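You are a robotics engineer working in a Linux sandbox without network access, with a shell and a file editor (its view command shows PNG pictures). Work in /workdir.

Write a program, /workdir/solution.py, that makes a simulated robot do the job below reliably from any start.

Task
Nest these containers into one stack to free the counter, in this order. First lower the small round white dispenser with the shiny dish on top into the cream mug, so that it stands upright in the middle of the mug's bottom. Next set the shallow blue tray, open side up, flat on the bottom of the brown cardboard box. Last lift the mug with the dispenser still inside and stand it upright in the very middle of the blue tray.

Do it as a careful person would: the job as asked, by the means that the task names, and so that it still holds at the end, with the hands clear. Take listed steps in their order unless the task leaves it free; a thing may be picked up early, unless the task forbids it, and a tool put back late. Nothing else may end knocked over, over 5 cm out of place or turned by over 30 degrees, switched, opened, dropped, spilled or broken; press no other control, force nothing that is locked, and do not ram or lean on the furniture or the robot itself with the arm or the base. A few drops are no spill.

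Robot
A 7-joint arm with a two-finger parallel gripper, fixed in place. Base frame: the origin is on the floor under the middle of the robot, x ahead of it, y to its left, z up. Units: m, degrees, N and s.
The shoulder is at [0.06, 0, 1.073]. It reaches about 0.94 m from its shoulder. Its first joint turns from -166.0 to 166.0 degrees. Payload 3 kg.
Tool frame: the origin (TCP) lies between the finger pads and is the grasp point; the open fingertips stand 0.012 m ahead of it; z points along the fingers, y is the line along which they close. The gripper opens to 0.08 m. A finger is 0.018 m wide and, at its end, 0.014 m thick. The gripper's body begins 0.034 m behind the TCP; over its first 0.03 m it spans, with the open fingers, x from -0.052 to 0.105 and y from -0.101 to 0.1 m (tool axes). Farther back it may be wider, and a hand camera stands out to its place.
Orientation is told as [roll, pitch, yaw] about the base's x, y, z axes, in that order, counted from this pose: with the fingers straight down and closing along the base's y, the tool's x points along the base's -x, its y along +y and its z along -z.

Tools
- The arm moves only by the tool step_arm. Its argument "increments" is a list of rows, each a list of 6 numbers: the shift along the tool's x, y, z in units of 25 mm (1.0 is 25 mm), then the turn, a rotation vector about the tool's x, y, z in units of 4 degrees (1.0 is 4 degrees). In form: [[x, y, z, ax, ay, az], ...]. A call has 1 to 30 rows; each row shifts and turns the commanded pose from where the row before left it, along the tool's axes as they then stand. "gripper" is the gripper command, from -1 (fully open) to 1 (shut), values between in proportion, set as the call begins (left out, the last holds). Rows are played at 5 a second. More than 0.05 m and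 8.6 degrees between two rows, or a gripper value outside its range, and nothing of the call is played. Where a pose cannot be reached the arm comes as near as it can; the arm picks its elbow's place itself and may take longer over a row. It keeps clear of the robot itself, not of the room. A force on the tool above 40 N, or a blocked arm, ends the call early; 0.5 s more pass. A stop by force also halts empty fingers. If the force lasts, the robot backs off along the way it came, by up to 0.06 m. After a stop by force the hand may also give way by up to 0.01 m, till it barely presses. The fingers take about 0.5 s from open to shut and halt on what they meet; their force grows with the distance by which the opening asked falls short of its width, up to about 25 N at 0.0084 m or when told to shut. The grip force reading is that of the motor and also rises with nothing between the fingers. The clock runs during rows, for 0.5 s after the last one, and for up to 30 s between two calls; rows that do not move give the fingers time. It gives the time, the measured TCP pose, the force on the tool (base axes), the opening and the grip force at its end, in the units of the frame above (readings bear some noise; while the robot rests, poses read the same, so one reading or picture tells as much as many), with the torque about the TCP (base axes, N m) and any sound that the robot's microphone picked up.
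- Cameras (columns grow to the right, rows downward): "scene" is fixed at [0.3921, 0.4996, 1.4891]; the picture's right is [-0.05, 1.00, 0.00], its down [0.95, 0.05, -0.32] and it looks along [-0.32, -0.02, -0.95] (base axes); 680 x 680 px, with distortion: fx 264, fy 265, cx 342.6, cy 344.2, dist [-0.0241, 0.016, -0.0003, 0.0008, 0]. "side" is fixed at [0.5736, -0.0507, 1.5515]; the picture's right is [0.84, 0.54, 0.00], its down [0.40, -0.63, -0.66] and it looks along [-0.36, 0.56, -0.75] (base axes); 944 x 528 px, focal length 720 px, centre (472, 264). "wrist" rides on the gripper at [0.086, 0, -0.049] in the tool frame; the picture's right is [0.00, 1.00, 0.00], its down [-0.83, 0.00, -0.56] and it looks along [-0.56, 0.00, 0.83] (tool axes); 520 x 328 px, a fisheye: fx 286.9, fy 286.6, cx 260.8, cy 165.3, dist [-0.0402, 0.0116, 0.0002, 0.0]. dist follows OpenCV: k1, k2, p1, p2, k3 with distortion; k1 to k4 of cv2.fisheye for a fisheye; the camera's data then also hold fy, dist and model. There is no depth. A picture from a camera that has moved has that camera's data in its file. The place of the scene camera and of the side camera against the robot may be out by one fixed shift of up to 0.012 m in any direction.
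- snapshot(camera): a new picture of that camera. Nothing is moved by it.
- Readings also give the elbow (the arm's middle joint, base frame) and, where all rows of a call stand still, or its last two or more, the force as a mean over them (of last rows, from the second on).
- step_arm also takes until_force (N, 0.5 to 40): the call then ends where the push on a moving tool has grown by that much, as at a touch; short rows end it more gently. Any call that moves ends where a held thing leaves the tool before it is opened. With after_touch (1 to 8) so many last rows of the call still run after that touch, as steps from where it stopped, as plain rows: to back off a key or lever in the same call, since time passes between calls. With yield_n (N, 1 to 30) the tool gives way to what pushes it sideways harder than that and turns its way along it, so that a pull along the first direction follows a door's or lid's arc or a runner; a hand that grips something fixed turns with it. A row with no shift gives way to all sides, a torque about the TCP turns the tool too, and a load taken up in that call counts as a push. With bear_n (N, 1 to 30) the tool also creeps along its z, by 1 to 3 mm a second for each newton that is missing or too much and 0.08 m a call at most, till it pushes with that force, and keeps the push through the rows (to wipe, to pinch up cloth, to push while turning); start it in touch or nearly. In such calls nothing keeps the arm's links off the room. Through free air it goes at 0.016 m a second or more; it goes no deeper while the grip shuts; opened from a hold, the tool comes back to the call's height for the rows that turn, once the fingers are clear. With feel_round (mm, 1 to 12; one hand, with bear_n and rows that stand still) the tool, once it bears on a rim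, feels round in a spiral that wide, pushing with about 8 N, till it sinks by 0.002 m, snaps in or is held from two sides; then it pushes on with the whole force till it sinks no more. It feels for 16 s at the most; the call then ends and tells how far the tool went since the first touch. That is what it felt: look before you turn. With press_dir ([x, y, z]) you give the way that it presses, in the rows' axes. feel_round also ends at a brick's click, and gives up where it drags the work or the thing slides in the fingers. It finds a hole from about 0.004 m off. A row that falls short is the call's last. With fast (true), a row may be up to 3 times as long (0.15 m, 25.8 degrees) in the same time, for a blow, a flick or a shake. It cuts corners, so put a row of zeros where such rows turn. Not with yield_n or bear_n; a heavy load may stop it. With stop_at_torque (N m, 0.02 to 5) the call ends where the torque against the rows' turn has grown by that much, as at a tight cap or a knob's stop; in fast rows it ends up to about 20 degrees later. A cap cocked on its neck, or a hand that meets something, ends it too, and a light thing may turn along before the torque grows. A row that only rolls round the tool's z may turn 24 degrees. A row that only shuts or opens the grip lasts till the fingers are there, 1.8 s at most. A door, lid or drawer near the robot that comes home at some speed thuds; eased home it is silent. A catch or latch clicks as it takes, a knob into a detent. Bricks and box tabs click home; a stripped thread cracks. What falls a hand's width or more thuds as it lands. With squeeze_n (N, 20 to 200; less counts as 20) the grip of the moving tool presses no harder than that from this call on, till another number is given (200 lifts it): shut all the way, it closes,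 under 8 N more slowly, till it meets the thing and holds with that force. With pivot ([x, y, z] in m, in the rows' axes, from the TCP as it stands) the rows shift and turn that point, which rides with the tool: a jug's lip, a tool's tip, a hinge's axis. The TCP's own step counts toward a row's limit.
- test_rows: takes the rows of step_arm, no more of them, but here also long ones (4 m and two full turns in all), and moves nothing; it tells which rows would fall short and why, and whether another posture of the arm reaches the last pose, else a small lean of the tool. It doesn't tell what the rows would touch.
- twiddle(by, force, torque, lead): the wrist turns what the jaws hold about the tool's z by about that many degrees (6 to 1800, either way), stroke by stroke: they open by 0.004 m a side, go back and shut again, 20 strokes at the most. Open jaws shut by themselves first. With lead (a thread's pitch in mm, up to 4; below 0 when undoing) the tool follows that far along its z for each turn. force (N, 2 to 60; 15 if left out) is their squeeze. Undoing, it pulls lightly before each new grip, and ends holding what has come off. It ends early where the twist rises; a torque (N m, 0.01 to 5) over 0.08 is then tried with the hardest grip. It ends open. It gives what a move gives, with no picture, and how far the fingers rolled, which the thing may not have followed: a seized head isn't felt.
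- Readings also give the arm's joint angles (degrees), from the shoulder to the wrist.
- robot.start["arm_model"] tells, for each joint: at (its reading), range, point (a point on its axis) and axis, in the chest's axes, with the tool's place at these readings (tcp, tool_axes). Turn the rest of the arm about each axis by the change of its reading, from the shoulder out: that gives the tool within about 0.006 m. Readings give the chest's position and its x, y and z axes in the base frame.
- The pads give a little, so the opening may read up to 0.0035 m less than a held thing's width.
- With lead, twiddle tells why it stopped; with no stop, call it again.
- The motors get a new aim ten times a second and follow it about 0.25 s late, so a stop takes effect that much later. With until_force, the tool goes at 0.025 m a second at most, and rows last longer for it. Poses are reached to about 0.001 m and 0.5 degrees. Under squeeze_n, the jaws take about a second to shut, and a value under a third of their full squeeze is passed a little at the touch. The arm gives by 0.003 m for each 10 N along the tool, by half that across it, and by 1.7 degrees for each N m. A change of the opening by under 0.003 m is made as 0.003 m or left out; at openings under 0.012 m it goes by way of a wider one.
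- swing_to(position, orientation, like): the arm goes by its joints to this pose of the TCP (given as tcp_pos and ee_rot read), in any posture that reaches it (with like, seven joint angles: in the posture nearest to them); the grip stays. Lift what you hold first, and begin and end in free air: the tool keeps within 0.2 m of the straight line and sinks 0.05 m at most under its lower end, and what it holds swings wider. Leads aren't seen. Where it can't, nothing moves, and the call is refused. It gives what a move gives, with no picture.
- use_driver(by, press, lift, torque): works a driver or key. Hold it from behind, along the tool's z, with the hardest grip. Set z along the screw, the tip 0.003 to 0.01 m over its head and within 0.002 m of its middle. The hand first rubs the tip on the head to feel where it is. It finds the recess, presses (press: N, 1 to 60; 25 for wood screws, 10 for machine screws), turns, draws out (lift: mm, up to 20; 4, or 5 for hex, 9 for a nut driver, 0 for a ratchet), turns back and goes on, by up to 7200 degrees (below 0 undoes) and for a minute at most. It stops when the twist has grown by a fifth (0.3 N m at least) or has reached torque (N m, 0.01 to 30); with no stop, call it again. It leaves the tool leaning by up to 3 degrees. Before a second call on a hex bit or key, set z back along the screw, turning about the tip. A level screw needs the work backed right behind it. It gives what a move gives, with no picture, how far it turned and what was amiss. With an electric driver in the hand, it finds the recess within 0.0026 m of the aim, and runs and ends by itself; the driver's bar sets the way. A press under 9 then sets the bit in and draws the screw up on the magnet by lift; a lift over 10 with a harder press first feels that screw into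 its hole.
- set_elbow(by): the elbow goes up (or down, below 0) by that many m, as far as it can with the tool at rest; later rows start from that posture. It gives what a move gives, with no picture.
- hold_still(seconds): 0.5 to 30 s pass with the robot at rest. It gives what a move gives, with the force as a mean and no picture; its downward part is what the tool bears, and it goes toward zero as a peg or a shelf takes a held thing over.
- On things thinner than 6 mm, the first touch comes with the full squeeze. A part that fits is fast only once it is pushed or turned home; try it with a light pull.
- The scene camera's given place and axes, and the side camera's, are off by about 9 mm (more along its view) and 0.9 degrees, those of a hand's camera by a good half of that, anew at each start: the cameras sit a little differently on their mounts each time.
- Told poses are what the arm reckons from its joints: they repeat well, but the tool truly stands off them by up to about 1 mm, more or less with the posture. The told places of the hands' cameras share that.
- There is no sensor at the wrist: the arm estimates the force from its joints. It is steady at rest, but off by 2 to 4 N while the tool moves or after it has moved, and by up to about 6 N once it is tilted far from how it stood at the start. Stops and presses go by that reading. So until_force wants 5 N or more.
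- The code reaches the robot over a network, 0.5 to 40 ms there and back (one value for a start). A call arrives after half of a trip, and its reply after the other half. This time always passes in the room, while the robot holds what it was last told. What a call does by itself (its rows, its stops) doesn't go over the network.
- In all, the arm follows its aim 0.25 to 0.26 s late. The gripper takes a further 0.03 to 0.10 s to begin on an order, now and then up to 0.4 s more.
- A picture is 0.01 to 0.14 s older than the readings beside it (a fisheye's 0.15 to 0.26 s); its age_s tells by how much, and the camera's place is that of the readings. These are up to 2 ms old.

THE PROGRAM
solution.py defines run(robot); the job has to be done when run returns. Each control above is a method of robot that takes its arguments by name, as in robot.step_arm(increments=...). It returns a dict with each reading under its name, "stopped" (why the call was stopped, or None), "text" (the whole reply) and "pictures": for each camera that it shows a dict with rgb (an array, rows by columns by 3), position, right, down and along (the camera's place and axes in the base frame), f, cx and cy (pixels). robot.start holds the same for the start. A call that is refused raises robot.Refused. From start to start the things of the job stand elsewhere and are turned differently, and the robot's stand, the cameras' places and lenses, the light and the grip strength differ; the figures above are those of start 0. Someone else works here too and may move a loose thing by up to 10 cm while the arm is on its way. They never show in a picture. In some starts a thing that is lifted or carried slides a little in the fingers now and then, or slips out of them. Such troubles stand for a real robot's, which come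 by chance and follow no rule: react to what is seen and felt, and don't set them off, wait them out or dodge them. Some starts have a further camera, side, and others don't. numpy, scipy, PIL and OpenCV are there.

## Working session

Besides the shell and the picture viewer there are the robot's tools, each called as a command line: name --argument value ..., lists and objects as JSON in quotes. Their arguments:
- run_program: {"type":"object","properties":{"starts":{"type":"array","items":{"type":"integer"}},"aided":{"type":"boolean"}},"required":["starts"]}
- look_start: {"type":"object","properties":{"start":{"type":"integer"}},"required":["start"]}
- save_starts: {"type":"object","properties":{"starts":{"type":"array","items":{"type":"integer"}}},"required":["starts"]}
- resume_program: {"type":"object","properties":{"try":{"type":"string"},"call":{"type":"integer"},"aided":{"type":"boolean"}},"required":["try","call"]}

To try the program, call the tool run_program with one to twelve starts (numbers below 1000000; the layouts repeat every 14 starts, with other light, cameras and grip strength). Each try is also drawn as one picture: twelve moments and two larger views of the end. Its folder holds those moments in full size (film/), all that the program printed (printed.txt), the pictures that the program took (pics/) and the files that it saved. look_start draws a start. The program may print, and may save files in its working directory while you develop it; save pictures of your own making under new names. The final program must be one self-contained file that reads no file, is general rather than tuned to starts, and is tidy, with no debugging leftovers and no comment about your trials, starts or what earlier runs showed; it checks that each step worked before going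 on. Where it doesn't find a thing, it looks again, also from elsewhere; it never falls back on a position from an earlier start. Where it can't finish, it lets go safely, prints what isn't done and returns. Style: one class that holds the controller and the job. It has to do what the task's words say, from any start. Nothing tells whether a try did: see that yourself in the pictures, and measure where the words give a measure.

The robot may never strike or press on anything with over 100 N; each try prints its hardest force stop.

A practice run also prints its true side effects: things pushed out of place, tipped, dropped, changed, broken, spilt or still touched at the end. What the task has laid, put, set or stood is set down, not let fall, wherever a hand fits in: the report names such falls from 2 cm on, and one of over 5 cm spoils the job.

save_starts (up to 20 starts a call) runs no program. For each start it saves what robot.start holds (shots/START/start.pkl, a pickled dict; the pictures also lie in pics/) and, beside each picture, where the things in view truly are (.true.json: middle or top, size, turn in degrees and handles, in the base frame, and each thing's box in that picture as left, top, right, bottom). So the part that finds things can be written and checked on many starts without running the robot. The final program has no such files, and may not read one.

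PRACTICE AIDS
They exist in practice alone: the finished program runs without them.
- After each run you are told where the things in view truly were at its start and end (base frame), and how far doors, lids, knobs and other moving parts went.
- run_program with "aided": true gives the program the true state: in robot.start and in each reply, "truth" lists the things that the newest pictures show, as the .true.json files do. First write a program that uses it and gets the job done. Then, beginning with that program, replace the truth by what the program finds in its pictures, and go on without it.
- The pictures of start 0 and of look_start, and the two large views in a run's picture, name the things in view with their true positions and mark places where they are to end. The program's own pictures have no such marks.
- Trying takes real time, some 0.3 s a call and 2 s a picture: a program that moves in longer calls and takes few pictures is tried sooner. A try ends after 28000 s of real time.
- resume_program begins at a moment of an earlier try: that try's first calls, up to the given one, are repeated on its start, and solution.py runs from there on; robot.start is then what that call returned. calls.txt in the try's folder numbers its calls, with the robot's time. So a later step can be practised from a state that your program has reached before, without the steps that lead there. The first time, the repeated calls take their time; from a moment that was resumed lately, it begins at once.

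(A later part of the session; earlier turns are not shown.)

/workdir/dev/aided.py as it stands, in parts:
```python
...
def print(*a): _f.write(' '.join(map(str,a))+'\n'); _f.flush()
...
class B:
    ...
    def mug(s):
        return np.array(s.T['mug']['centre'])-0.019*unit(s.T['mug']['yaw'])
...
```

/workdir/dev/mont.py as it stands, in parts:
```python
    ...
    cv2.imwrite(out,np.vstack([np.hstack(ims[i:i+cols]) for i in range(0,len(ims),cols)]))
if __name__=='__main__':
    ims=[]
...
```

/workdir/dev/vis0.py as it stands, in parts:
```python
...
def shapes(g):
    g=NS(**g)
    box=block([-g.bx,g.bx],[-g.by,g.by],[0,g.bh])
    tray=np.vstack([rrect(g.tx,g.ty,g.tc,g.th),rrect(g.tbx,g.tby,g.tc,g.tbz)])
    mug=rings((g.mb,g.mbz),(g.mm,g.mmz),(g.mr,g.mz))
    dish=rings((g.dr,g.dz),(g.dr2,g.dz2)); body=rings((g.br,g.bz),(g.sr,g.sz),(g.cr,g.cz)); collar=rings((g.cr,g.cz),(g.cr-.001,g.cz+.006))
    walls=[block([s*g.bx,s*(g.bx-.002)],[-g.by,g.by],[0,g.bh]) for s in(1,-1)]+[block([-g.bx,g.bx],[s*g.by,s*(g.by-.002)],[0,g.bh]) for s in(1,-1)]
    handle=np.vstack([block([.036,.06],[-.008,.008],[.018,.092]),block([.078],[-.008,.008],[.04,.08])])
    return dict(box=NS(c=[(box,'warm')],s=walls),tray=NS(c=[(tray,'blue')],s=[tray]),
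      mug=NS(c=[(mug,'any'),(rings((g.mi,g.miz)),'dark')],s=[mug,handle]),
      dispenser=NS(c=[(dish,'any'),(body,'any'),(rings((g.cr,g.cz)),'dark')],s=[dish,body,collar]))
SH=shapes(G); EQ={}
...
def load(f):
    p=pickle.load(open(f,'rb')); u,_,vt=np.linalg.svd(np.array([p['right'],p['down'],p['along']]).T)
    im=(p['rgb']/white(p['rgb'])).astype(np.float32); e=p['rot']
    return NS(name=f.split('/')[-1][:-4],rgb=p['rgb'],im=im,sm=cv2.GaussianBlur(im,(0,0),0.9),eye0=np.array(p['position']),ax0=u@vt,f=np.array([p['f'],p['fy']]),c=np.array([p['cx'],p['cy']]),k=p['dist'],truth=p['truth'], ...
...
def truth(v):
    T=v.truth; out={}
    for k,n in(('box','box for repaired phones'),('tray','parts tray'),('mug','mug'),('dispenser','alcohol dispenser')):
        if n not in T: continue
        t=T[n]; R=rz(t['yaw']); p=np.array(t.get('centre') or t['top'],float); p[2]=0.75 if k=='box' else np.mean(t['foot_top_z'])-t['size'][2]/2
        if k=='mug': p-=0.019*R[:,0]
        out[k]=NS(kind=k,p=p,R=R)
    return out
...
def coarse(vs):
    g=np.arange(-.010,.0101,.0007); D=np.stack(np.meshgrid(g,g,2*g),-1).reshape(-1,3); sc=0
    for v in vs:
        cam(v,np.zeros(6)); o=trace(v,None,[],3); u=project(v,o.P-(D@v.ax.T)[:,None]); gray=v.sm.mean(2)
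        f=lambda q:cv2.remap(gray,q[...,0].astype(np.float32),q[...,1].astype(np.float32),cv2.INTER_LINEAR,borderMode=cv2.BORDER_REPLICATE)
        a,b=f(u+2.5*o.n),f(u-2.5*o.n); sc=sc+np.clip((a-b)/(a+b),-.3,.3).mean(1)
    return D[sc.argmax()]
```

```bash
mkdir -p /workdir/dev/parts && cd /workdir && cat > dev/parts/a_head.py <<'E'
"""Nest a dispenser in a mug, a tray in a box, and then the mug in the tray.

The things are found by fitting their outlines to the wrist camera's pictures.
Lengths are in metres and angles in degrees. A thing's own frame has its origin
in the middle of its foot; the mug's handle points along its x axis.
"""
from itertools import product
from types import SimpleNamespace as Record

import cv2
import numpy as np
from scipy.spatial.transform import Rotation

UP = np.array([0.0, 0.0, 1.0])


def attitude(yaw, pitch=0.0, roll=0.0):
    """The tool's axes in the base frame."""
    return Rotation.from_euler('xyz', [roll, pitch, yaw], degrees=True).as_matrix() * [-1, 1, -1]


def turned(vector):
    """The rotation matrix of a rotation vector in degrees."""
    return Rotation.from_rotvec(vector, degrees=True).as_matrix()


def heading(angle):
    return np.array([np.cos(np.radians(angle)), np.sin(np.radians(angle)), 0.0])


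def bearing(vector):
    return np.degrees(np.arctan2(vector[1], vector[0]))


def wrap(angle, middle=0.0):
    return (angle - middle + 180) % 360 - 180 + middle


def span(vector):
    """The level length of a vector."""
    return np.hypot(vector[0], vector[1])


def lathe(*profile):
    """Points on circles round the z axis, each given as (radius, height)."""
    return np.array([r * heading(a) + z * UP for r, z in profile for a in np.arange(0, 360, 7.5)])


def rounded(half_x, half_y, corner, height):
    """Points on a level rectangle with round corners."""
    return np.array([[sx * (half_x - corner), sy * (half_y - corner), height] + corner * heading(a) * [sx, sy, 0]
                     for sx, sy, a in product((1, -1), (1, -1), range(0, 91, 18))])


def ring(inner, outer, low, high):
    """Blocks that make a round wall. A block is (yaw, least x, y, z, greatest x, y, z)."""
    side = outer * np.tan(np.radians(15))
    return [(yaw, inner, -side, low, outer, side, high) for yaw in range(0, 360, 30)]


def walls(half_x, half_y, thickness, height):
    """Blocks that make the four walls of an open container."""
    return [(90 * k, a - thickness, -b, 0, a, b, height)
            for k, (a, b) in enumerate([(half_x, half_y), (half_y, half_x)] * 2)]


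def fingers(opening):
    """Blocks that make the fingers, in the tool frame."""
    y = opening / 2
    return np.array([(yaw, *block) for yaw in (0, 180)
                     for block in ((-0.009, y, -0.007, 0.009, y + 0.015, 0.012),
                                   (-0.011, y + 0.008, -0.020, 0.011, y + 0.022, -0.007),
                                   (-0.011, y + 0.012, -0.036, 0.011, y + 0.027, -0.020))])


def in_blocks(blocks, points):
    """The points in each block's own axes, and the blocks' least and greatest corners."""
    return points @ turned(blocks[:, :1] * UP), blocks[:, None, 1:4], blocks[:, None, 4:]


def screened(blocks, eye, points, margin):
    """Which points are hidden from the eye by the blocks, grown by the margin."""
    local, low, high = in_blocks(blocks, np.vstack([eye, points]))
    start, ray = local[:, :1], local[:, 1:] - local[:, :1] + 1e-12
    first, second = (low - margin - start) / ray, (high + margin - start) / ray
    enter, leave = np.where(ray > 0, first, second).max(2), np.where(ray > 0, second, first).min(2)
    return (enter.clip(0, None) < leave.clip(None, 1)).any(0)


def top_points(blocks):
    """Points spread over the blocks' top faces."""
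    return np.vstack([np.array(list(product(np.linspace(x0, x1, int((x1 - x0) / 0.008) + 2),
                                            np.linspace(y0, y1, int((y1 - y0) / 0.008) + 2), [z1])))
                      @ turned(yaw * UP).T for yaw, x0, y0, _, x1, y1, z1 in blocks])


def model(half, height, floor, blocks, outlines, enough):
    """A thing's shape. Each outline is a convex body and the kind of edge that it shows."""
    return Record(half=np.array(half), height=height, floor=floor, blocks=np.array(blocks),
                  tops=top_points(blocks), outlines=outlines, enough=enough)


HANDLE = np.array([[0.050, 0, 0.083], [0.060, 0, 0.081], [0.068, 0, 0.073], [0.071, 0, 0.061],
                   [0.067, 0, 0.046], [0.058, 0, 0.033]])
MODELS = {
    'box': model((0.0996, 0.0848), 0.0604, 0.0027, walls(0.0996, 0.0848, 0.003, 0.0604),
                 [(np.vstack([rounded(0.0996, 0.0848, 0.0002, z) for z in (0, 0.0604)]), 'warm')], 0.8),
    'tray': model((0.055, 0.040), 0.0178, 0.002, walls(0.055, 0.040, 0.002, 0.0178),
                  [(np.vstack([rounded(0.0550, 0.0400, 0.0083, 0.0178),
                               rounded(0.0542, 0.0391, 0.0083, 0.0005)]), 'blue')], 0.75),
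    'mug': model((0.038, 0.038), 0.095, 0.0065,
                 ring(0.036, 0.039, 0, 0.095) + [(0, 0.036, -0.009, 0.018, 0.060, 0.009, 0.091),
                                                 (0, 0.056, -0.009, 0.035, 0.078, 0.009, 0.083)],
                 [(lathe((0.0376, 0.003), (0.0388, 0.030), (0.0398, 0.0944)), 'any'),
                  (lathe((0.0362, 0.0949)), 'dark')], 0.6),
    'dispenser': model((0.0238, 0.0238), 0.069, None, ring(0, 0.028, 0, 0.051) + ring(0, 0.024, 0.047, 0.070),
                       [(lathe((0.0238, 0.0691), (0.0221, 0.065)), 'any'),
                        (lathe((0.0279, 0.003), (0.0281, 0.0508), (0.024, 0.0551)), 'any'),
                        (lathe((0.024, 0.0551)), 'dark')], 0.6),
}
HOLDER = {'dispenser': 'mug', 'tray': 'box', 'mug': 'tray'}

# Colour channels that rise outward across an edge; 'any' takes a change of either sign.
EDGE_CHANNELS = {'warm': [[-1, 0, 1]], 'blue': [[1, 0, -1]], 'dark': [[0.3, 0.6, 0.1]],
                 'any': [[0.3, 0.6, 0.1], [1.2, 0, -1.2], [0.6, -1.2, 0.6]]}
# Edges of a black finger pad as the wrist camera sees them, y counted from the pad's face.
PAD_EDGES = np.array([[(0.0088, 0.0070, 0.0095), (0.0088, 0.0020, 0.0095)],
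                      [(0.0088, 0.0095, -0.0050), (0.0088, 0.0095, 0.0060)],
                      [(-0.0060, 0.0076, -0.0065), (0.0060, 0.0076, -0.0065)],
                      [(-0.0070, 0.0020, -0.0065), (-0.0070, 0.0070, -0.0065)]])
# How far a thing may be from its expected pose: shifts along x, y, z and turns about them.
STANDING = np.array([0.008, 0.008, 0, 0, 0, 8])
ROUGHLY = np.array([0.012, 0.012, 0, 0, 0, 12])
HANGING = np.array([0.004, 0.004, 0.005, 5, 5, 4])
ASKEW = np.array([0.010, 0.010, 0.012, 12, 12, 8])


def project(view, points):
    """The pixels at which points of the base frame show."""
    local = (points - view.eye) @ view.axes
    radius = np.hypot(local[..., 0], local[..., 1]) + 1e-9
    angle = np.arctan2(radius, local[..., 2])
    if not view.fisheye:
        angle = np.tan(angle.clip(0, 1.2))
    angle = angle * (1 + view.dist[0] * angle ** 2 + view.dist[1] * angle ** 4)
    return local[..., :2] * (angle / radius)[..., None] * view.focal + view.centre


def sample(image, pixels):
    """The image's values at rows of pixels."""
    return cv2.remap(image, pixels.astype(np.float32), None, cv2.INTER_LINEAR, borderMode=cv2.BORDER_REPLICATE)


def framed(view, pixels):
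    return ((pixels > 4) & (pixels < np.array(view.image.shape[1::-1]) - 5)).all(-1)


def silhouette(view, body):
    """Points a few pixels apart on a convex body's outline, and its direction at each."""
    rays = body - view.eye
    corners = cv2.convexHull((rays[:, :2] / np.maximum(-rays[:, 2:], 1e-3)).astype(np.float32),
                             returnPoints=False)[:, 0]
    corners = np.append(corners, corners[0])
    rays = rays[corners] / np.linalg.norm(rays[corners], axis=1, keepdims=True)
    run = np.append(0, np.cumsum(np.linalg.norm(np.diff(rays, axis=0), axis=1))) * view.focal[0]
    marks = np.arange(0, run[-1], 4.0)
    points = np.stack([np.interp(marks, run, column) for column in body[corners].T], 1)
    return points, np.diff(body[corners], axis=0)[np.searchsorted(run, marks, side='right') - 1]


def find_edges(view, points, directions, edge, reach):
    """Search across an outline for edges: their offsets in pixels, and a weight for each."""
    pixels = project(view, points)
    along = project(view, points + 1e-4 * directions / np.linalg.norm(directions, axis=1, keepdims=True)) - pixels
    along /= np.linalg.norm(along, axis=1, keepdims=True) + 1e-12
    outward = along[:, ::-1] * [-1, 1]
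    slope = np.stack([((project(view, points + 1e-5 * axis) - pixels) * outward).sum(1) / 1e-5
                      for axis in np.eye(3)], 1)
    steps = np.arange(-reach - 2, reach + 3)
    lines = [sample(view.image, (pixels + side * along)[:, None] + steps[:, None] * outward[:, None])
             @ np.transpose(EDGE_CHANNELS[edge]) for side in (-1.5, 0, 1.5)]
    across = (sum(lines)[:, 2:] - sum(lines)[:, :-2]) / 6
    across = np.linalg.norm(across, axis=2) if edge == 'any' else across[..., 0]
    askew = np.linalg.norm(lines[2] - lines[0], axis=2)[:, 2:-2] / 3
    before, peak, after = across[:, :-2], across[:, 1:-1], across[:, 2:]
    is_peak = (peak > before) & (peak >= after) & (peak > 0)
    weights = (is_peak * peak ** 2 / (peak ** 2 + 0.012 ** 2) * peak ** 2 / (peak ** 2 + 4 * askew ** 2 + 1e-12)
               * (0.5 + peak.clip(0, 0.08) / 0.16))
    offsets = steps[2:-2] + is_peak * 0.5 * (before - after) / np.minimum(before - 2 * peak + after, -1e-9)
    best = np.argsort(-weights, axis=1)[:, :max(4, reach // 3)]
    return Record(points=points, pixels=pixels, outward=outward, slope=slope,
                  offsets=np.take_along_axis(offsets, best, 1), weights=np.take_along_axis(weights, best, 1))


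def matched(edges, blur):
    """For each outline point, the offset of the edge near it and how sure that match is."""
    weights = edges.weights * np.exp(-0.5 * (edges.offsets / blur) ** 2)
    total = weights.sum(1)
    return (weights * edges.offsets).sum(1) / (total + 1e-12), total / (total + 0.1)


def leverage(edges, pivot):
    """Pixels that the outline moves outward for a shift, and for a turn about the pivot."""
    return np.hstack([edges.slope, np.radians(np.cross(edges.points - pivot, edges.slope))])


def colour_masks(image):
    """Where a white-balanced picture has the colour of each thing."""
    red, green, blue = np.moveaxis(np.log(cv2.GaussianBlur(image, (0, 0), 1.2) + 0.01), 2, 0)
    warmth, redness = red - blue, red - green
    masks = {'box': (warmth > 0.33) & (warmth < 1.0) & (redness > 0.25 * warmth) & (redness < 0.55 * warmth),
             'tray': (warmth < -0.35) & (redness < 0.35 * warmth),
             'mug': (warmth > 0.08) & (warmth < 0.45) & (redness > -0.06) & (redness < 0.12),
             'dispenser': (abs(warmth) < 0.12) & (abs(redness) < 0.08)}
    return {kind: mask.astype(np.float32) for kind, mask in masks.items()}


E
cat > dev/parts/c_see.py <<'E'
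    # Seeing

    def read_picture(self, picture):
        """A picture with its white balance, colour masks and camera, and the hand's state beside it."""
        image = cv2.GaussianBlur(picture['rgb'].astype(np.float32) + 1, (0, 0), 0.9)
        bright = image[image[..., 1] >= np.median(image[..., 1])]
        cast = np.median(bright / bright[:, 1:2], axis=0)
        fisheye = picture.get('model') == 'fisheye'
        if fisheye and self.casts:
            cast = np.median(self.casts, axis=0) if self.calibrated else cast
        image = (image / (cast * np.median(bright[:, 1]))).astype(np.float32)
        axes = Rotation.from_matrix(np.transpose([picture[k] for k in ('right', 'down', 'along')])).as_matrix()
        eye = np.array(picture['position'])
        tcp, tool = self.tool_pose()
        return Record(image=image, cast=cast, masks=colour_masks(image), fisheye=fisheye,
                      dist=picture.get('dist', (0, 0)), centre=np.array([picture['cx'], picture['cy']]),
                      focal=np.array([picture['f'], picture.get('fy', picture['f'])]),
                      told_eye=eye, told_axes=axes, eye=eye, axes=axes,
                      tcp=tcp, tool=tool, opening=self.reading['width'])

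    def remount(self, view):
        """Correct a wrist view for the way that the camera truly sits on its mount."""
        view.eye = view.told_eye + view.told_axes @ self.mount[:3]
        view.axes = view.told_axes @ turned(self.mount[3:])
        return view

    def shoot(self):
        view = self.remount(self.read_picture(self.robot.snapshot(camera='wrist')['pictures']['wrist']))
        if not self.calibrated:
            self.views.append(view)
            self.casts.append(view.cast)
        return view

    def visible(self, view, points, owner):
        """Which points lie in the picture, hidden neither by the fingers nor by a thing."""
        hidden = screened(fingers(view.opening), (view.eye - view.tcp) @ view.tool,
                          (points - view.tcp) @ view.tool, 0.002)
        for thing in {**self.things, owner.kind: owner}.values():
            hidden |= screened(thing.model.blocks, (view.eye - thing.foot) @ thing.axes,
                               (points - thing.foot) @ thing.axes, -0.002 if thing is owner else 0.001)
        return framed(view, project(view, points)) & ~hidden

    def trace(self, view, thing, reach):
        """The edges near the visible part of a thing's outline, or None if too little of it shows."""
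        parts, whole = [], 0
        for body, edge in thing.model.outlines:
            points, directions = silhouette(view, body @ thing.axes.T + thing.foot)
            shown = self.visible(view, points, thing)
            whole += len(points)
            if shown.any():
                parts.append(vars(find_edges(view, points[shown], directions[shown], edge, reach)))
        if sum(len(part['points']) for part in parts) < 15:
            return None
        edges = Record(**{key: np.concatenate([part[key] for part in parts]) for key in parts[0]})
        edges.share = len(edges.points) / whole
        return edges

    @staticmethod
    def trace_pads(view):
        """The edges near the outlines of the two finger pads."""
        starts, ends = np.moveaxis(PAD_EDGES + [0, view.opening / 2, 0], 1, 0)
        points = np.linspace(starts, ends, 6).reshape(-1, 3)
        directions = np.tile(ends - starts, (6, 1))
        return find_edges(view, view.tcp + np.vstack([points, points * [1, -1, 1]]) @ view.tool.T,
                          np.vstack([directions, directions * [-1, 1, -1]]) @ view.tool.T, 'dark', 6)

    @staticmethod
    def place(kind, foot, axes):
        return Record(kind=kind, model=MODELS[kind], foot=np.array(foot), axes=axes, match=0.0, share=0.0)

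    @staticmethod
    def nudge(thing, change):
        thing.foot, thing.axes = thing.foot + change[:3], turned(change[3:]) @ thing.axes

    def fit(self, view, guess, spread):
        """The pose near a guess that best fits the picture, with the share of its outline that matches."""
        thing = self.place(guess.kind, guess.foot, guess.axes)
        if guess.kind in ('mug', 'dispenser'):
            spread = spread * [1, 1, 1, 1, 1, 0]
        reach = int(np.clip(1.5 * spread[0] * view.focal[0] / np.linalg.norm(view.eye - thing.foot), 8, 30))
        edges = self.trace(view, thing, reach)
        if edges is None:
            return thing
        pivot = thing.axes[:, 2] * thing.model.height / 2
        lever = leverage(edges, thing.foot + pivot)
        change, rng = np.zeros(6), np.random.default_rng(0)
        for scale, blur in ((1.0, reach / 6), (0.3, max(1.0, reach / 12))):
            trials = change + np.vstack([np.zeros(6), rng.uniform(-scale, scale, (1000, 6))]) * spread
            misses = edges.offsets - (trials @ lever.T)[..., None]
            change = trials[np.log(0.15 + (edges.weights * np.exp(-0.5 * (misses / blur) ** 2)).sum(2)).sum(1).argmax()]
        step = change
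        for blur in (3, 2, 1.5, 1.2, 1.2, 1.2):
            self.nudge(thing, step + np.append(pivot - turned(step[3:]) @ pivot, np.zeros(3)))
            edges = self.trace(view, thing, 7)
            if edges is None:
                return thing
            offsets, sure = matched(edges, blur)
            pivot = thing.axes[:, 2] * thing.model.height / 2
            lever = leverage(edges, thing.foot + pivot)
            stiffness = 10 / (spread + 1e-9) ** 2
            step = np.linalg.solve(lever.T @ (sure[:, None] * lever) + np.diag(stiffness),
                                   lever.T @ (sure * offsets) - stiffness * change)
            change = change + step
        thing.match, thing.share = (sure > 0.5).mean(), edges.share
        thing.tint = sample(view.masks[thing.kind], (edges.pixels - 3 * edges.outward)[None]).mean()
        return thing

    def guesses(self, view, kind):
        """Likely poses of an upright thing: by its round top edge, or by its coloured footprint."""
        shape, height = MODELS[kind], view.eye[2] - self.counter
        cell = max(0.0015, height / 200)
        ticks = np.arange(-1.6 * height, 1.6 * height, cell)
        grid = np.dstack([*np.meshgrid(view.eye[0] + ticks, view.eye[1] + ticks),
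                          np.full((len(ticks),) * 2, self.counter)])
        foot, top = project(view, grid), project(view, grid + shape.height * UP)
        size = int(np.hypot(*shape.half) / cell) + 8
        x, y = np.meshgrid(*[np.arange(-size, size + 1) * cell] * 2)
        colour = sample(view.masks[kind], top)
        if kind in ('mug', 'dispenser'):
            flat = cv2.GaussianBlur(sample(view.image, top), (0, 0), 0.8) @ np.transpose(EDGE_CHANNELS['any'])
            dy, dx = np.gradient(flat, axis=(0, 1))
            field = ((dx + 1j * dy) ** 2).sum(2) / ((dx ** 2 + dy ** 2).sum(2) + 0.015 ** 2) * framed(view, top)
            rim = np.exp(-0.5 * ((np.hypot(x, y) - shape.half[0]) / cell) ** 2)
            kernel = rim / rim.sum() * np.exp(2j * np.arctan2(y, x))
            roundness = cv2.filter2D(field.real, -1, kernel.real) + cv2.filter2D(field.imag, -1, kernel.imag)
            inner = np.exp(-0.5 * ((np.hypot(x, y) - shape.half[0] + 0.004) / cell) ** 2)
            scores = (roundness * (0.3 + cv2.filter2D(colour, -1, inner / inner.sum())))[None]
        else:
            footprint = (np.minimum(colour, sample(view.masks[kind], foot)) - 0.3) * framed(view, top)
            scores = []
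            for yaw in range(0, 180, 10):
                outside = (abs(np.dstack([x, y]) @ turned(yaw * UP)[:2, :2]) - shape.half).max(2)
                inside, border = outside < 0, (outside > 0) & (outside < 0.015)
                scores.append(cv2.filter2D(footprint, -1, inside / inside.sum() - border / border.sum()))
            scores = np.array(scores)
        best = scores.max(0) * (np.hypot(*(grid - self.shoulder).T[:2]).T < 1.05)
        found = []
        while len(found) < 4 and best.max() > 0.2:
            cell_at = np.unravel_index(best.argmax(), best.shape)
            found.append(self.place(kind, grid[cell_at], turned(10 * scores[:, *cell_at].argmax() * UP)))
            best[np.linalg.norm(grid - grid[cell_at], axis=2) < 0.02] = 0
        return found

    def find_handle(self, view, mug):
        """Turn the mug's frame to where its colour shows beside it, if it does so clearly."""
        bare = self.place('mug', mug.foot, mug.axes)
        bare.model = Record(blocks=np.array(ring(0, 0.045, 0, 0.097)))
        yaws = np.arange(0, 360, 5)
        points = (HANDLE @ turned(-yaws[:, None] * UP) @ mug.axes.T + mug.foot).reshape(-1, 3)
        shown = self.visible(view, points, bare).reshape(len(yaws), -1)
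        colour = sample(view.masks['mug'], project(view, points).reshape(len(yaws), -1, 2))
        score = (colour * shown).sum(1) / (shown.sum(1) + 1)
        score = sum(np.roll(score, k) for k in (-1, 0, 1)) / 3 - (np.roll(score, 4) + np.roll(score, -4)) / 2
        mug.handle = score.max()
        if score.max() > 0.3:
            mug.axes = mug.axes @ turned(yaws[score.argmax()] * UP)
E
cat > dev/t_det.py <<'E'
import sys,pickle,glob,time,os
sys.path.insert(0,'dev')
src=open('dev/parts/a_head.py').read()+'class Job:\n'+open('dev/parts/c_see.py').read()
exec(src)
import vis0
np.set_printoptions(precision=2,suppress=True,linewidth=200)
def mk():
    j=Job(); j.casts=[]; j.calibrated=False; j.mount=np.zeros(6); j.things={}; j.counter=0.75; j.shoulder=np.array([.06,0,1.073]); return j
def rd(j,f):
    p=pickle.load(open(f,'rb')); e=p['rot']; j.reading={'width':p['width']}; j.tool_pose=lambda:(np.array(p['tcp']),attitude(e[2],e[1],e[0]))
    v=j.remount(j.read_picture(p)); v.truth=p['truth']; v.name=f.split('/')[-1][:-4]; v.rgb=p['rgb']; v.seen=p['seen']; return v
if __name__=='__main__':
  for s in map(int,sys.argv[1:]):
    fs=sorted(glob.glob(f'runs/00[56]_start{s}/v*.pkl')); j=mk()
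    j.mount[:3]=vis0.coarse([vis0.load(f) for f in fs[:2]])
    for f in fs[:4]:
        v=rd(j,f); th=vis0.truth(v); out=[]
        for k in MODELS:
            t0=time.time(); gs=j.guesses(v,k); t1=time.time()
            for i,g in enumerate(gs):
                t=j.fit(v,g,ROUGHLY); e=span(t.foot-th[k].p)*1000 if k in th else 999
                if e<15:
                    h=''
                    if k=='mug': j.find_handle(v,t); h=' h%.2f %.0f'%(t.handle,wrap(bearing(t.axes[:,0])-bearing(th[k].R[:,0])))
                    out.append(f'{k[:3]}#{i} OK e{e:.0f} m{t.match:.2f} s{t.share:.2f} c{getattr(t,"tint",0):.2f}{h}')
                elif t.match>0.55 and t.tint>0.3: out.append(f'{k[:3]}#{i} FALSE m{t.match:.2f} s{t.share:.2f} c{t.tint:.2f}')
            if k in th and not any(o.startswith(k[:3]) and 'OK' in o for o in out):
                e=j.trace(v,j.place(k,th[k].p,th[k].R),5)
                if e and e.share>0.3: out.append(f'{k[:3]} MISSED s{e.share:.2f}')
        print(s,v.name[:7],' | '.join(out))
E
export OMP_NUM_THREADS=1 OPENBLAS_NUM_THREADS=1; time (python3 dev/t_det.py 0 1 2 3 4 5 6 > /tmp/o1 & python3 dev/t_det.py 7 8 9 10 11 12 13 > /tmp/o2; wait); cat /tmp/o1 /tmp/o2
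```

```text
0 v01_sur box#0 OK e6 m1.00 s1.00 c0.99 | box#3 OK e6 m1.00 s1.00 c0.99 | tra#0 OK e4 m1.00 s1.00 c1.00 | tra#1 OK e5 m1.00 s1.00 c1.00 | tra#2 FALSE m0.63 s1.00 c0.63 | tra#3 OK e11 m0.59 s1.00 c0.75 | mug#0 OK e3 m0.91 s1.00 c1.00 h0.84 1 | dis#0 OK e5 m0.85 s0.58 c1.00 | dis#1 FALSE m0.55 s0.83 c1.00
0 v02_sur box#0 OK e5 m1.00 s1.00 c0.97 | box#1 FALSE m0.61 s1.00 c0.72 | box#2 FALSE m0.68 s0.93 c0.76 | box#3 FALSE m0.58 s1.00 c0.70 | tra#0 OK e7 m1.00 s1.00 c1.00 | tra#1 OK e7 m1.00 s1.00 c1.00 | tra#2 OK e14 m0.62 s1.00 c0.68 | tra#3 FALSE m0.58 s1.00 c0.84 | mug#0 OK e2 m1.00 s1.00 c1.00 h0.72 1 | mug#2 OK e2 m1.00 s1.00 c1.00 h0.72 1 | dis#0 FALSE m0.66 s0.54 c0.86 | dis#2 OK e4 m0.96 s0.60 c1.00
0 v03_mug box#1 FALSE m0.59 s0.70 c0.44 | box#3 OK e2 m0.98 s0.67 c0.83 | mug#0 OK e2 m1.00 s1.00 c0.99 h0.79 1 | mug#1 OK e10 m0.43 s1.00 c0.58 h0.69 6 | mug#2 OK e6 m0.54 s1.00 c0.87 h0.63 1 | dis#0 OK e3 m0.88 s0.60 c1.00 | dis#3 FALSE m0.56 s0.27 c1.00
0 v04_dis box#0 FALSE m0.64 s0.18 c1.00 | box#1 FALSE m0.62 s0.20 c1.00 | box#2 FALSE m0.59 s0.18 c0.89 | mug#0 OK e1 m0.99 s1.00 c1.00 h0.69 -4 | mug#1 OK e1 m0.99 s1.00 c1.00 h0.69 -4 | dis#0 OK e3 m0.90 s0.86 c1.00
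1 v01_sur box#0 OK e2 m1.00 s1.00 c0.82 | box#1 OK e2 m1.00 s1.00 c0.83 | box#2 OK e2 m1.00 s1.00 c0.82 | box#3 OK e2 m1.00 s1.00 c0.82 | tra#0 OK e3 m1.00 s1.00 c1.00 | tra#1 OK e2 m1.00 s1.00 c1.00 | tra#2 OK e4 m1.00 s1.00 c1.00 | tra#3 OK e15 m0.60 s1.00 c0.77 | mug#0 OK e2 m0.97 s0.60 c0.89 h0.80 0 | mug#1 FALSE m0.56 s0.91 c0.50 | dis#0 OK e2 m0.93 s0.70 c1.00
1 v02_sur box#0 OK e3 m1.00 s1.00 c0.95 | box#1 FALSE m0.62 s0.99 c0.71 | box#2 FALSE m0.60 s0.94 c0.73 | box#3 FALSE m0.62 s0.91 c0.78 | tra#0 OK e3 m1.00 s1.00 c1.00 | tra#1 FALSE m0.76 s0.81 c0.73 | tra#2 OK e4 m1.00 s1.00 c1.00 | tra#3 FALSE m0.58 s1.00 c0.68 | mug#1 OK e2 m1.00 s0.46 c1.00 h0.70 0 | dis#0 OK e2 m0.88 s0.77 c1.00
1 v03_mug mug#0 OK e1 m1.00 s1.00 c0.96 h0.83 0 | dis#0 OK e1 m0.85 s0.74 c1.00 | dis#2 OK e1 m0.88 s0.74 c1.00
1 v04_dis box#0 OK e1 m1.00 s0.69 c1.00 | box#2 FALSE m0.76 s0.67 c1.00 | dis#0 OK e1 m0.95 s0.88 c1.00
2 v01_sur box#0 OK e6 m1.00 s0.81 c0.94 | box#1 OK e6 m1.00 s0.81 c0.94 | box#2 OK e6 m1.00 s0.81 c0.95 | box#3 OK e6 m0.99 s0.82 c0.93 | tra#0 OK e5 m0.89 s1.00 c0.91 | tra#1 OK e5 m0.89 s1.00 c0.91 | tra#2 OK e5 m0.89 s1.00 c0.91 | mug#0 OK e2 m0.91 s0.73 c0.98 h0.78 0 | dis#0 OK e3 m0.92 s0.72 c1.00 | dis#2 FALSE m0.70 s0.92 c0.50 | dis#3 FALSE m0.63 s0.79 c1.00
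2 v02_sur box#0 OK e6 m1.00 s0.85 c0.90 | box#1 FALSE m0.60 s0.85 c0.67 | box#3 FALSE m0.83 s0.76 c0.94 | tra#0 OK e7 m1.00 s1.00 c1.00 | tra#1 FALSE m0.60 s1.00 c0.67 | tra#2 OK e7 m1.00 s1.00 c1.00 | tra#3 FALSE m0.56 s0.81 c0.90 | mug#1 OK e2 m1.00 s0.48 c1.00 h0.73 0 | mug#2 OK e1 m1.00 s0.48 c1.00 h0.74 0 | dis#0 OK e3 m0.88 s0.78 c1.00 | dis#3 FALSE m0.83 s0.75 c0.92
2 v03_mug box#0 OK e3 m0.93 s0.45 c0.93 | box#2 FALSE m0.71 s0.49 c0.80 | mug#0 OK e2 m0.99 s1.00 c1.00 h0.63 0 | mug#1 OK e15 m0.41 s1.00 c0.70 h0.55 125 | dis#0 OK e2 m0.86 s0.75 c1.00
2 v04_dis box#0 OK e2 m0.99 s0.50 c1.00 | box#1 FALSE m0.86 s0.46 c1.00 | box#2 OK e2 m0.73 s0.51 c0.98 | box#3 OK e2 m0.99 s0.50 c1.00 | dis#0 OK e1 m0.87 s0.89 c1.00 | dis#1 FALSE m0.56 s0.73 c0.79
3 v01_sur box#0 OK e2 m0.99 s0.82 c0.76 | box#1 OK e1 m0.99 s0.82 c0.77 | box#2 OK e1 m0.99 s0.82 c0.77 | box#3 OK e2 m0.99 s0.83 c0.77 | tra#0 OK e3 m0.85 s1.00 c0.91 | tra#1 OK e5 m0.93 s1.00 c0.91 | tra#2 OK e2 m0.85 s1.00 c0.88 | mug#0 OK e2 m0.92 s1.00 c0.98 h0.86 1 | mug#1 FALSE m0.56 s1.00 c0.67 | mug#3 OK e2 m0.92 s1.00 c0.98 h0.86 1 | dis#0 OK e1 m0.89 s0.75 c1.00
3 v02_sur box#0 OK e2 m1.00 s0.84 c0.75 | box#1 FALSE m0.61 s0.84 c0.64 | box#2 FALSE m0.86 s0.72 c0.88 | box#3 FALSE m0.58 s0.84 c0.58 | tra#0 OK e0 m1.00 s1.00 c1.00 | tra#1 FALSE m0.80 s1.00 c0.74 | tra#2 FALSE m0.60 s1.00 c0.66 | tra#3 FALSE m0.57 s1.00 c0.69 | mug#0 OK e2 m1.00 s1.00 c1.00 h0.62 1 | mug#2 OK e2 m1.00 s1.00 c1.00 h0.63 1 | dis#0 OK e1 m0.91 s0.68 c1.00
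3 v03_mug box#0 OK e2 m0.99 s0.70 c0.75 | box#2 OK e2 m0.99 s0.70 c0.75 | box#3 FALSE m0.65 s0.82 c0.47 | tra#0 OK e3 m0.82 s0.85 c0.80 | tra#1 OK e8 m0.84 s0.83 c0.84 | tra#2 FALSE m0.67 s1.00 c0.64 | mug#0 OK e1 m1.00 s1.00 c1.00 h0.75 1 | dis#0 OK e3 m0.74 s0.74 c1.00
3 v04_dis box#0 OK e2 m1.00 s0.60 c0.98 | box#1 FALSE m0.76 s0.58 c1.00 | box#3 FALSE m0.72 s0.48 c0.96 | tra#0 OK e0 m1.00 s0.95 c1.00 | tra#1 OK e15 m0.59 s1.00 c0.66 | tra#2 OK e0 m1.00 s0.95 c1.00 | dis#0 OK e0 m0.90 s0.88 c1.00
4 v01_sur box#0 OK e5 m1.00 s0.95 c0.83 | box#1 OK e5 m1.00 s0.95 c0.83 | box#2 OK e5 m1.00 s0.95 c0.83 | box#3 OK e4 m1.00 s0.95 c0.83 | tra#0 OK e9 m1.00 s1.00 c1.00 | tra#2 OK e10 m0.97 s1.00 c1.00 | tra#3 OK e5 m0.53 s1.00 c0.74 | mug#0 OK e3 m0.98 s0.54 c0.88 h0.77 0 | dis#0 OK e5 m0.80 s0.71 c1.00 | dis#1 OK e4 m0.84 s0.71 c1.00
4 v02_sur box#0 OK e3 m0.99 s1.00 c0.88 | box#1 FALSE m0.64 s0.98 c0.63 | box#2 FALSE m0.59 s0.94 c0.66 | box#3 FALSE m0.63 s0.91 c0.76 | tra#0 OK e5 m1.00 s1.00 c1.00 | tra#1 FALSE m0.64 s1.00 c0.72 | tra#2 FALSE m0.60 s1.00 c0.70 | tra#3 FALSE m0.64 s0.96 c0.72 | mug#1 OK e2 m1.00 s0.38 c1.00 h0.70 0 | dis#0 OK e2 m0.83 s0.79 c1.00
4 v03_mug mug#0 OK e2 m1.00 s1.00 c0.97 h0.67 0 | dis#0 OK e4 m0.88 s0.74 c1.00
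4 v04_dis box MISSED s0.54 | dis#0 OK e1 m0.83 s0.88 c1.00
5 v01_sur box#0 OK e3 m1.00 s0.87 c0.97 | box#3 OK e3 m1.00 s0.87 c0.98 | tra#0 OK e5 m1.00 s1.00 c1.00 | tra#1 OK e6 m1.00 s1.00 c1.00 | tra#2 FALSE m0.57 s1.00 c0.67 | tra#3 OK e14 m0.67 s1.00 c0.82 | mug#0 OK e4 m1.00 s0.61 c1.00 h0.74 0 | dis#0 OK e4 m0.88 s0.79 c1.00
5 v02_sur box#0 OK e4 m1.00 s0.93 c0.79 | box#1 FALSE m0.57 s0.93 c0.68 | box#2 FALSE m0.55 s0.93 c0.64 | box#3 FALSE m0.74 s0.85 c0.83 | tra#0 OK e3 m1.00 s1.00 c1.00 | tra#1 FALSE m0.71 s0.92 c0.80 | tra#2 FALSE m0.62 s1.00 c0.69 | mug#0 OK e2 m0.71 s0.25 c1.00 h0.62 5 | dis#0 OK e2 m0.96 s0.84 c1.00
5 v03_mug box#0 OK e4 m1.00 s0.46 c0.68 | box#1 OK e3 m1.00 s0.46 c0.68 | box#2 FALSE m0.64 s0.45 c0.80 | box#3 OK e12 m0.49 s0.44 c0.83 | tra MISSED s0.36 | mug#0 OK e3 m1.00 s1.00 c1.00 h0.85 0 | dis#0 OK e3 m0.90 s0.73 c1.00
5 v04_dis box#0 OK e1 m1.00 s0.43 c0.99 | box#1 OK e1 m1.00 s0.43 c0.99 | box#2 OK e2 m1.00 s0.43 c0.99 | dis#0 OK e1 m0.87 s0.87 c1.00
6 v01_sur box#0 OK e10 m0.93 s0.84 c0.96 | box#1 OK e14 m0.49 s0.86 c0.57 | box#2 OK e10 m0.88 s0.84 c0.98 | box#3 OK e9 m0.99 s0.84 c0.83 | tra#0 OK e12 m1.00 s1.00 c1.00 | tra#1 OK e12 m0.61 s1.00 c0.70 | tra#2 OK e12 m1.00 s1.00 c1.00 | tra#3 OK e12 m1.00 s1.00 c1.00 | mug#0 OK e5 m0.95 s0.95 c1.00 h0.53 -45 | mug#1 FALSE m0.60 s0.97 c0.45 | dis#0 OK e6 m0.89 s0.82 c1.00
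6 v02_sur box#0 OK e6 m1.00 s0.97 c0.90 | box#1 FALSE m0.71 s0.99 c0.69 | box#2 FALSE m0.70 s0.89 c0.70 | box#3 OK e15 m0.55 s0.98 c0.61 | tra#0 OK e8 m1.00 s1.00 c1.00 | tra#2 OK e12 m0.59 s1.00 c0.69 | tra#3 OK e7 m0.46 s1.00 c0.76 | mug#0 OK e8 m0.92 s1.00 c1.00 h0.62 0 | dis#0 OK e6 m0.93 s0.82 c1.00
6 v03_mug tra#0 OK e8 m1.00 s1.00 c1.00 | tra#1 OK e8 m1.00 s1.00 c1.00 | tra#2 OK e8 m1.00 s1.00 c1.00 | mug#0 OK e2 m0.98 s1.00 c1.00 h0.43 0 | dis#0 OK e4 m0.92 s0.78 c1.00 | dis#3 FALSE m0.77 s0.57 c0.43
6 v04_dis box#0 OK e2 m1.00 s0.43 c0.99 | box#2 FALSE m0.66 s0.46 c0.66 | box#3 FALSE m0.81 s0.41 c0.81 | tra#0 FALSE m0.74 s0.53 c0.77 | tra#1 OK e5 m1.00 s0.51 c1.00 | tra#3 FALSE m0.72 s0.54 c0.75 | mug#0 OK e3 m1.00 s0.63 c1.00 h0.29 -180 | mug#1 OK e12 m0.47 s0.72 c0.45 h0.39 15 | mug#2 OK e11 m0.45 s0.68 c0.73 h0.49 -45 | dis#0 OK e3 m0.87 s0.90 c1.00
7 v01_sur box#0 OK e5 m0.96 s0.81 c0.98 | tra#0 OK e7 m1.00 s1.00 c1.00 | tra#1 OK e12 m0.55 s1.00 c0.70 | tra#2 OK e8 m1.00 s1.00 c1.00 | tra#3 OK e8 m0.95 s1.00 c0.99 | mug#0 OK e2 m0.82 s0.69 c0.99 h0.85 -0 | dis#0 OK e3 m0.84 s0.87 c1.00 | dis#2 FALSE m0.70 s0.93 c0.36
7 v02_sur box#0 OK e2 m1.00 s0.84 c0.98 | box#2 OK e2 m1.00 s0.84 c0.98 | box#3 OK e2 m1.00 s0.84 c0.97 | tra#0 OK e4 m1.00 s1.00 c1.00 | tra#1 FALSE m0.67 s1.00 c0.67 | tra#3 FALSE m0.64 s1.00 c0.78 | mug#0 OK e4 m1.00 s0.44 c1.00 h0.28 30 | dis#0 OK e3 m0.94 s0.74 c1.00 | dis#1 FALSE m0.69 s0.35 c0.84
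7 v03_mug box#0 OK e4 m0.90 s0.57 c1.00 | box#1 OK e4 m0.90 s0.57 c1.00 | box#3 OK e4 m0.90 s0.57 c1.00 | tra#0 OK e2 m1.00 s0.58 c1.00 | tra#1 FALSE m0.67 s0.63 c0.70 | mug#0 OK e1 m1.00 s1.00 c0.95 h0.83 -0 | mug#1 OK e8 m0.46 s1.00 c0.65 h0.57 -5 | dis#0 OK e1 m0.84 s0.75 c1.00
7 v04_dis box MISSED s0.38 | mug#0 OK e1 m1.00 s0.53 c0.92 h0.26 30 | mug#2 OK e11 m0.39 s0.53 c0.43 h0.53 -150 | dis#0 OK e2 m0.86 s0.89 c1.00
8 v01_sur box#0 OK e1 m1.00 s1.00 c0.91 | box#2 OK e1 m1.00 s1.00 c0.91 | tra#0 OK e6 m1.00 s1.00 c1.00 | tra#1 OK e6 m1.00 s1.00 c1.00 | tra#2 FALSE m0.65 s1.00 c0.70 | tra#3 OK e6 m1.00 s1.00 c1.00 | mug#0 OK e5 m1.00 s0.40 c0.82 h0.39 -119 | dis#0 OK e5 m0.84 s0.76 c1.00
8 v02_sur box#0 OK e7 m0.99 s1.00 c0.77 | box#1 OK e7 m0.99 s1.00 c0.77 | box#2 FALSE m0.57 s1.00 c0.68 | box#3 OK e13 m0.58 s1.00 c0.67 | tra#0 OK e3 m1.00 s1.00 c1.00 | tra#1 FALSE m0.62 s1.00 c0.69 | tra#2 FALSE m0.63 s1.00 c0.65 | tra#3 OK e15 m0.61 s1.00 c0.70 | dis#0 OK e5 m0.98 s0.90 c1.00 | dis#2 FALSE m0.60 s0.61 c0.75
8 v03_mug box MISSED s0.38 | tra#0 OK e7 m1.00 s0.67 c1.00 | tra#3 OK e15 m0.62 s0.65 c0.68 | mug#0 OK e2 m1.00 s1.00 c1.00 h0.72 1 | dis#0 OK e3 m0.85 s0.74 c1.00
8 v04_dis box#0 OK e4 m1.00 s0.62 c0.99 | box#1 FALSE m0.65 s0.66 c0.65 | box#2 FALSE m0.74 s0.57 c0.73 | tra#0 OK e2 m1.00 s0.48 c1.00 | tra#1 OK e7 m0.56 s0.49 c0.60 | tra#3 OK e2 m1.00 s0.48 c1.00 | dis#0 OK e2 m0.86 s0.90 c1.00
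9 v01_sur box#0 OK e4 m1.00 s0.86 c0.97 | tra#0 OK e4 m0.96 s1.00 c1.00 | tra#1 FALSE m0.66 s1.00 c0.69 | tra#2 OK e14 m0.53 s1.00 c0.72 | mug#0 OK e1 m0.93 s0.96 c1.00 h0.54 7 | mug#1 FALSE m0.65 s0.99 c0.46 | dis#0 OK e2 m0.76 s0.78 c1.00 | dis#3 FALSE m0.80 s0.40 c0.60
9 v02_sur box#0 OK e3 m1.00 s1.00 c0.81 | box#1 FALSE m0.58 s1.00 c0.71 | box#2 FALSE m0.66 s0.91 c0.76 | box#3 FALSE m0.58 s1.00 c0.69 | tra#0 OK e3 m1.00 s1.00 c1.00 | tra#2 FALSE m0.65 s1.00 c0.73 | mug#0 OK e0 m0.95 s0.86 c1.00 h0.71 -3 | mug#1 FALSE m0.55 s1.00 c0.64 | dis#0 OK e2 m0.88 s0.79 c1.00 | dis#1 FALSE m0.70 s0.43 c0.76 | dis#3 FALSE m0.73 s0.47 c0.73
9 v03_mug box MISSED s0.44 | tra#0 OK e3 m0.83 s1.00 c0.84 | tra#1 OK e3 m0.83 s1.00 c0.84 | tra#2 OK e3 m0.83 s1.00 c0.84 | mug#0 OK e1 m0.97 s1.00 c1.00 h0.78 2 | dis#0 OK e2 m0.85 s0.74 c1.00
9 v04_dis box#0 OK e2 m1.00 s0.69 c1.00 | box#1 FALSE m0.75 s0.64 c0.77 | box#3 FALSE m0.75 s0.67 c1.00 | tra#0 OK e1 m1.00 s1.00 c1.00 | tra#1 OK e11 m0.77 s0.89 c0.83 | tra#3 OK e13 m0.33 s0.90 c0.61 | dis#0 OK e1 m0.87 s0.89 c1.00
10 v01_sur box#0 OK e1 m0.97 s0.93 c0.82 | box#2 OK e1 m0.97 s0.93 c0.82 | box#3 OK e1 m0.98 s0.93 c0.83 | tra#0 OK e5 m1.00 s1.00 c1.00 | tra#1 OK e6 m1.00 s1.00 c1.00 | tra#2 FALSE m0.60 s1.00 c0.69 | tra#3 OK e5 m1.00 s1.00 c1.00 | mug#0 OK e3 m0.98 s0.96 c1.00 h0.71 2 | mug#2 OK e11 m0.58 s1.00 c0.71 h0.64 -8 | dis#0 OK e2 m0.90 s0.78 c1.00 | dis#2 OK e2 m0.92 s0.78 c1.00 | dis#3 FALSE m0.62 s0.71 c0.66
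10 v02_sur box#0 OK e2 m0.94 s1.00 c0.86 | box#1 FALSE m0.63 s1.00 c0.71 | box#2 FALSE m0.62 s1.00 c0.70 | box#3 FALSE m0.58 s1.00 c0.68 | tra#0 OK e1 m1.00 s1.00 c1.00 | tra#1 FALSE m0.62 s1.00 c0.69 | tra#2 OK e0 m1.00 s1.00 c1.00 | mug#0 OK e2 m0.93 s1.00 c1.00 h0.50 2 | mug#3 OK e2 m0.93 s1.00 c1.00 h0.51 2 | dis#0 OK e1 m0.85 s0.77 c1.00
10 v03_mug box#0 OK e1 m0.96 s0.53 c0.94 | box#3 FALSE m0.74 s0.55 c0.73 | tra#0 OK e5 m1.00 s0.57 c1.00 | tra#1 FALSE m0.83 s0.60 c0.82 | mug#0 OK e2 m0.98 s1.00 c1.00 h0.57 -8 | mug#1 OK e11 m0.48 s1.00 c0.59 h0.49 7 | mug#2 OK e11 m0.44 s1.00 c0.77 h0.64 -3 | dis#0 OK e1 m0.90 s0.75 c1.00
10 v04_dis box#0 OK e2 m1.00 s0.73 c0.93 | box#1 OK e12 m0.55 s0.78 c0.59 | box#2 FALSE m0.81 s0.72 c1.00 | mug#0 OK e2 m0.97 s0.57 c0.97 h0.46 -98 | mug#2 OK e15 m0.45 s0.71 c0.51 h0.57 -98 | dis#0 OK e1 m0.90 s0.89 c1.00 | dis#2 FALSE m0.56 s0.72 c0.76 | dis#3 FALSE m0.59 s0.74 c0.77
11 v01_sur box#0 OK e3 m0.98 s0.86 c0.81 | box#1 OK e3 m0.99 s0.86 c0.81 | box#2 OK e4 m1.00 s0.85 c0.83 | box#3 OK e3 m0.98 s0.86 c0.81 | tra#0 OK e2 m1.00 s1.00 c1.00 | tra#1 OK e4 m1.00 s1.00 c1.00 | tra#2 OK e1 m1.00 s1.00 c0.99 | tra#3 OK e10 m0.62 s1.00 c0.78 | mug#0 OK e4 m0.92 s1.00 c1.00 h0.80 1 | mug#1 FALSE m0.57 s1.00 c0.62 | dis#0 OK e2 m0.91 s0.82 c1.00
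11 v02_sur box#0 OK e7 m1.00 s0.92 c0.84 | box#1 FALSE m0.73 s0.85 c0.83 | box#2 FALSE m0.55 s0.92 c0.66 | box#3 FALSE m0.58 s0.94 c0.70 | tra#0 OK e5 m1.00 s1.00 c1.00 | tra#1 FALSE m0.59 s1.00 c0.73 | tra#2 FALSE m0.59 s1.00 c0.66 | tra#3 OK e5 m0.98 s1.00 c1.00 | mug#0 OK e6 m1.00 s0.97 c1.00 h0.69 1 | mug#2 OK e6 m1.00 s0.97 c1.00 h0.69 1 | dis#0 OK e6 m0.89 s0.77 c1.00 | dis#1 FALSE m0.71 s0.47 c0.96 | dis#2 FALSE m0.68 s0.51 c0.47
11 v03_mug box#0 OK e2 m0.74 s0.53 c0.76 | box#1 OK e10 m0.77 s0.53 c0.44 | box#3 FALSE m0.56 s0.66 c0.48 | mug#0 OK e1 m1.00 s1.00 c1.00 h0.79 1 | mug#2 OK e8 m0.51 s1.00 c0.70 h0.63 6 | dis#0 OK e0 m0.83 s0.73 c1.00
11 v04_dis box#0 OK e3 m1.00 s0.60 c0.78 | box#1 OK e13 m0.78 s0.61 c0.72 | mug#0 OK e3 m1.00 s0.41 c1.00 h0.50 1 | mug#1 OK e11 m0.55 s0.45 c0.75 h0.32 -9 | dis#0 OK e2 m0.90 s0.87 c1.00
12 v01_sur box#0 OK e1 m1.00 s0.79 c0.79 | box#1 OK e1 m1.00 s0.79 c0.79 | box#3 OK e1 m1.00 s0.79 c0.79 | tra#0 OK e3 m1.00 s1.00 c1.00 | tra#1 FALSE m0.63 s1.00 c0.65 | tra#2 OK e14 m0.66 s1.00 c0.72 | tra#3 OK e3 m1.00 s1.00 c1.00 | mug#0 OK e1 m0.96 s0.94 c1.00 h0.71 -172 | dis#0 OK e2 m0.83 s0.73 c1.00
12 v02_sur box#0 OK e4 m1.00 s0.65 c0.96 | box#2 FALSE m0.88 s0.59 c0.89 | tra#0 OK e2 m1.00 s1.00 c1.00 | tra#1 FALSE m0.62 s1.00 c0.61 | tra#2 OK e12 m0.62 s1.00 c0.73 | tra#3 OK e10 m0.42 s1.00 c0.69 | mug#0 OK e3 m1.00 s1.00 c1.00 h0.67 -2 | dis#0 OK e2 m0.92 s0.80 c1.00 | dis#1 FALSE m0.63 s0.41 c0.68
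12 v03_mug tra#0 OK e2 m1.00 s0.98 c1.00 | tra#1 FALSE m0.60 s1.00 c0.62 | tra#2 OK e9 m0.68 s0.92 c0.82 | tra#3 OK e7 m0.68 s0.97 c0.87 | mug#0 OK e1 m1.00 s1.00 c0.96 h0.81 -2 | dis#0 OK e1 m0.79 s0.62 c1.00
12 v04_dis box#0 OK e2 m1.00 s0.45 c1.00 | box#2 OK e8 m0.25 s0.49 c0.41 | box#3 FALSE m0.88 s0.40 c1.00 | tra#0 OK e1 m1.00 s1.00 c1.00 | tra#1 OK e14 m0.64 s1.00 c0.70 | tra#3 OK e9 m0.34 s1.00 c0.63 | mug#0 OK e2 m1.00 s0.46 c1.00 h0.45 173 | dis#0 OK e1 m0.90 s0.90 c1.00
13 v01_sur box#0 OK e4 m1.00 s1.00 c0.98 | box#1 OK e4 m1.00 s1.00 c0.98 | box#2 OK e5 m1.00 s1.00 c0.98 | box#3 OK e4 m1.00 s1.00 c0.98 | tra#0 OK e6 m1.00 s1.00 c1.00 | tra#1 OK e7 m1.00 s1.00 c1.00 | tra#3 OK e14 m0.45 s1.00 c0.68 | mug#0 OK e5 m1.00 s0.40 c0.87 h0.00 -154 | dis#0 OK e4 m0.92 s0.77 c1.00
13 v02_sur box#0 OK e4 m1.00 s1.00 c0.90 | box#1 FALSE m0.57 s1.00 c0.70 | box#2 FALSE m0.63 s1.00 c0.70 | box#3 FALSE m0.56 s1.00 c0.72 | tra#0 OK e5 m1.00 s1.00 c1.00 | tra#1 FALSE m0.63 s1.00 c0.65 | tra#2 FALSE m0.57 s1.00 c0.64 | tra#3 FALSE m0.56 s1.00 c0.65 | dis#0 OK e4 m0.94 s0.74 c1.00 | dis#1 FALSE m0.57 s0.75 c1.00
13 v03_mug box#0 OK e12 m0.43 s0.46 c0.45 | box#1 OK e4 m1.00 s0.49 c0.89 | mug#0 OK e3 m0.99 s1.00 c0.99 h0.62 1 | mug#1 OK e11 m0.34 s1.00 c0.58 h0.62 11 | mug#2 OK e11 m0.43 s1.00 c0.73 h0.52 -4 | dis#0 OK e4 m0.87 s0.73 c1.00
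13 v04_dis box#0 OK e2 m1.00 s0.72 c0.77 | box#1 FALSE m0.82 s0.70 c1.00 | box#2 OK e13 m0.47 s0.89 c0.81 | dis#0 OK e2 m0.89 s0.88 c1.00
real	1m24.233s
user	2m29.954s
sys	0m5.341s
```

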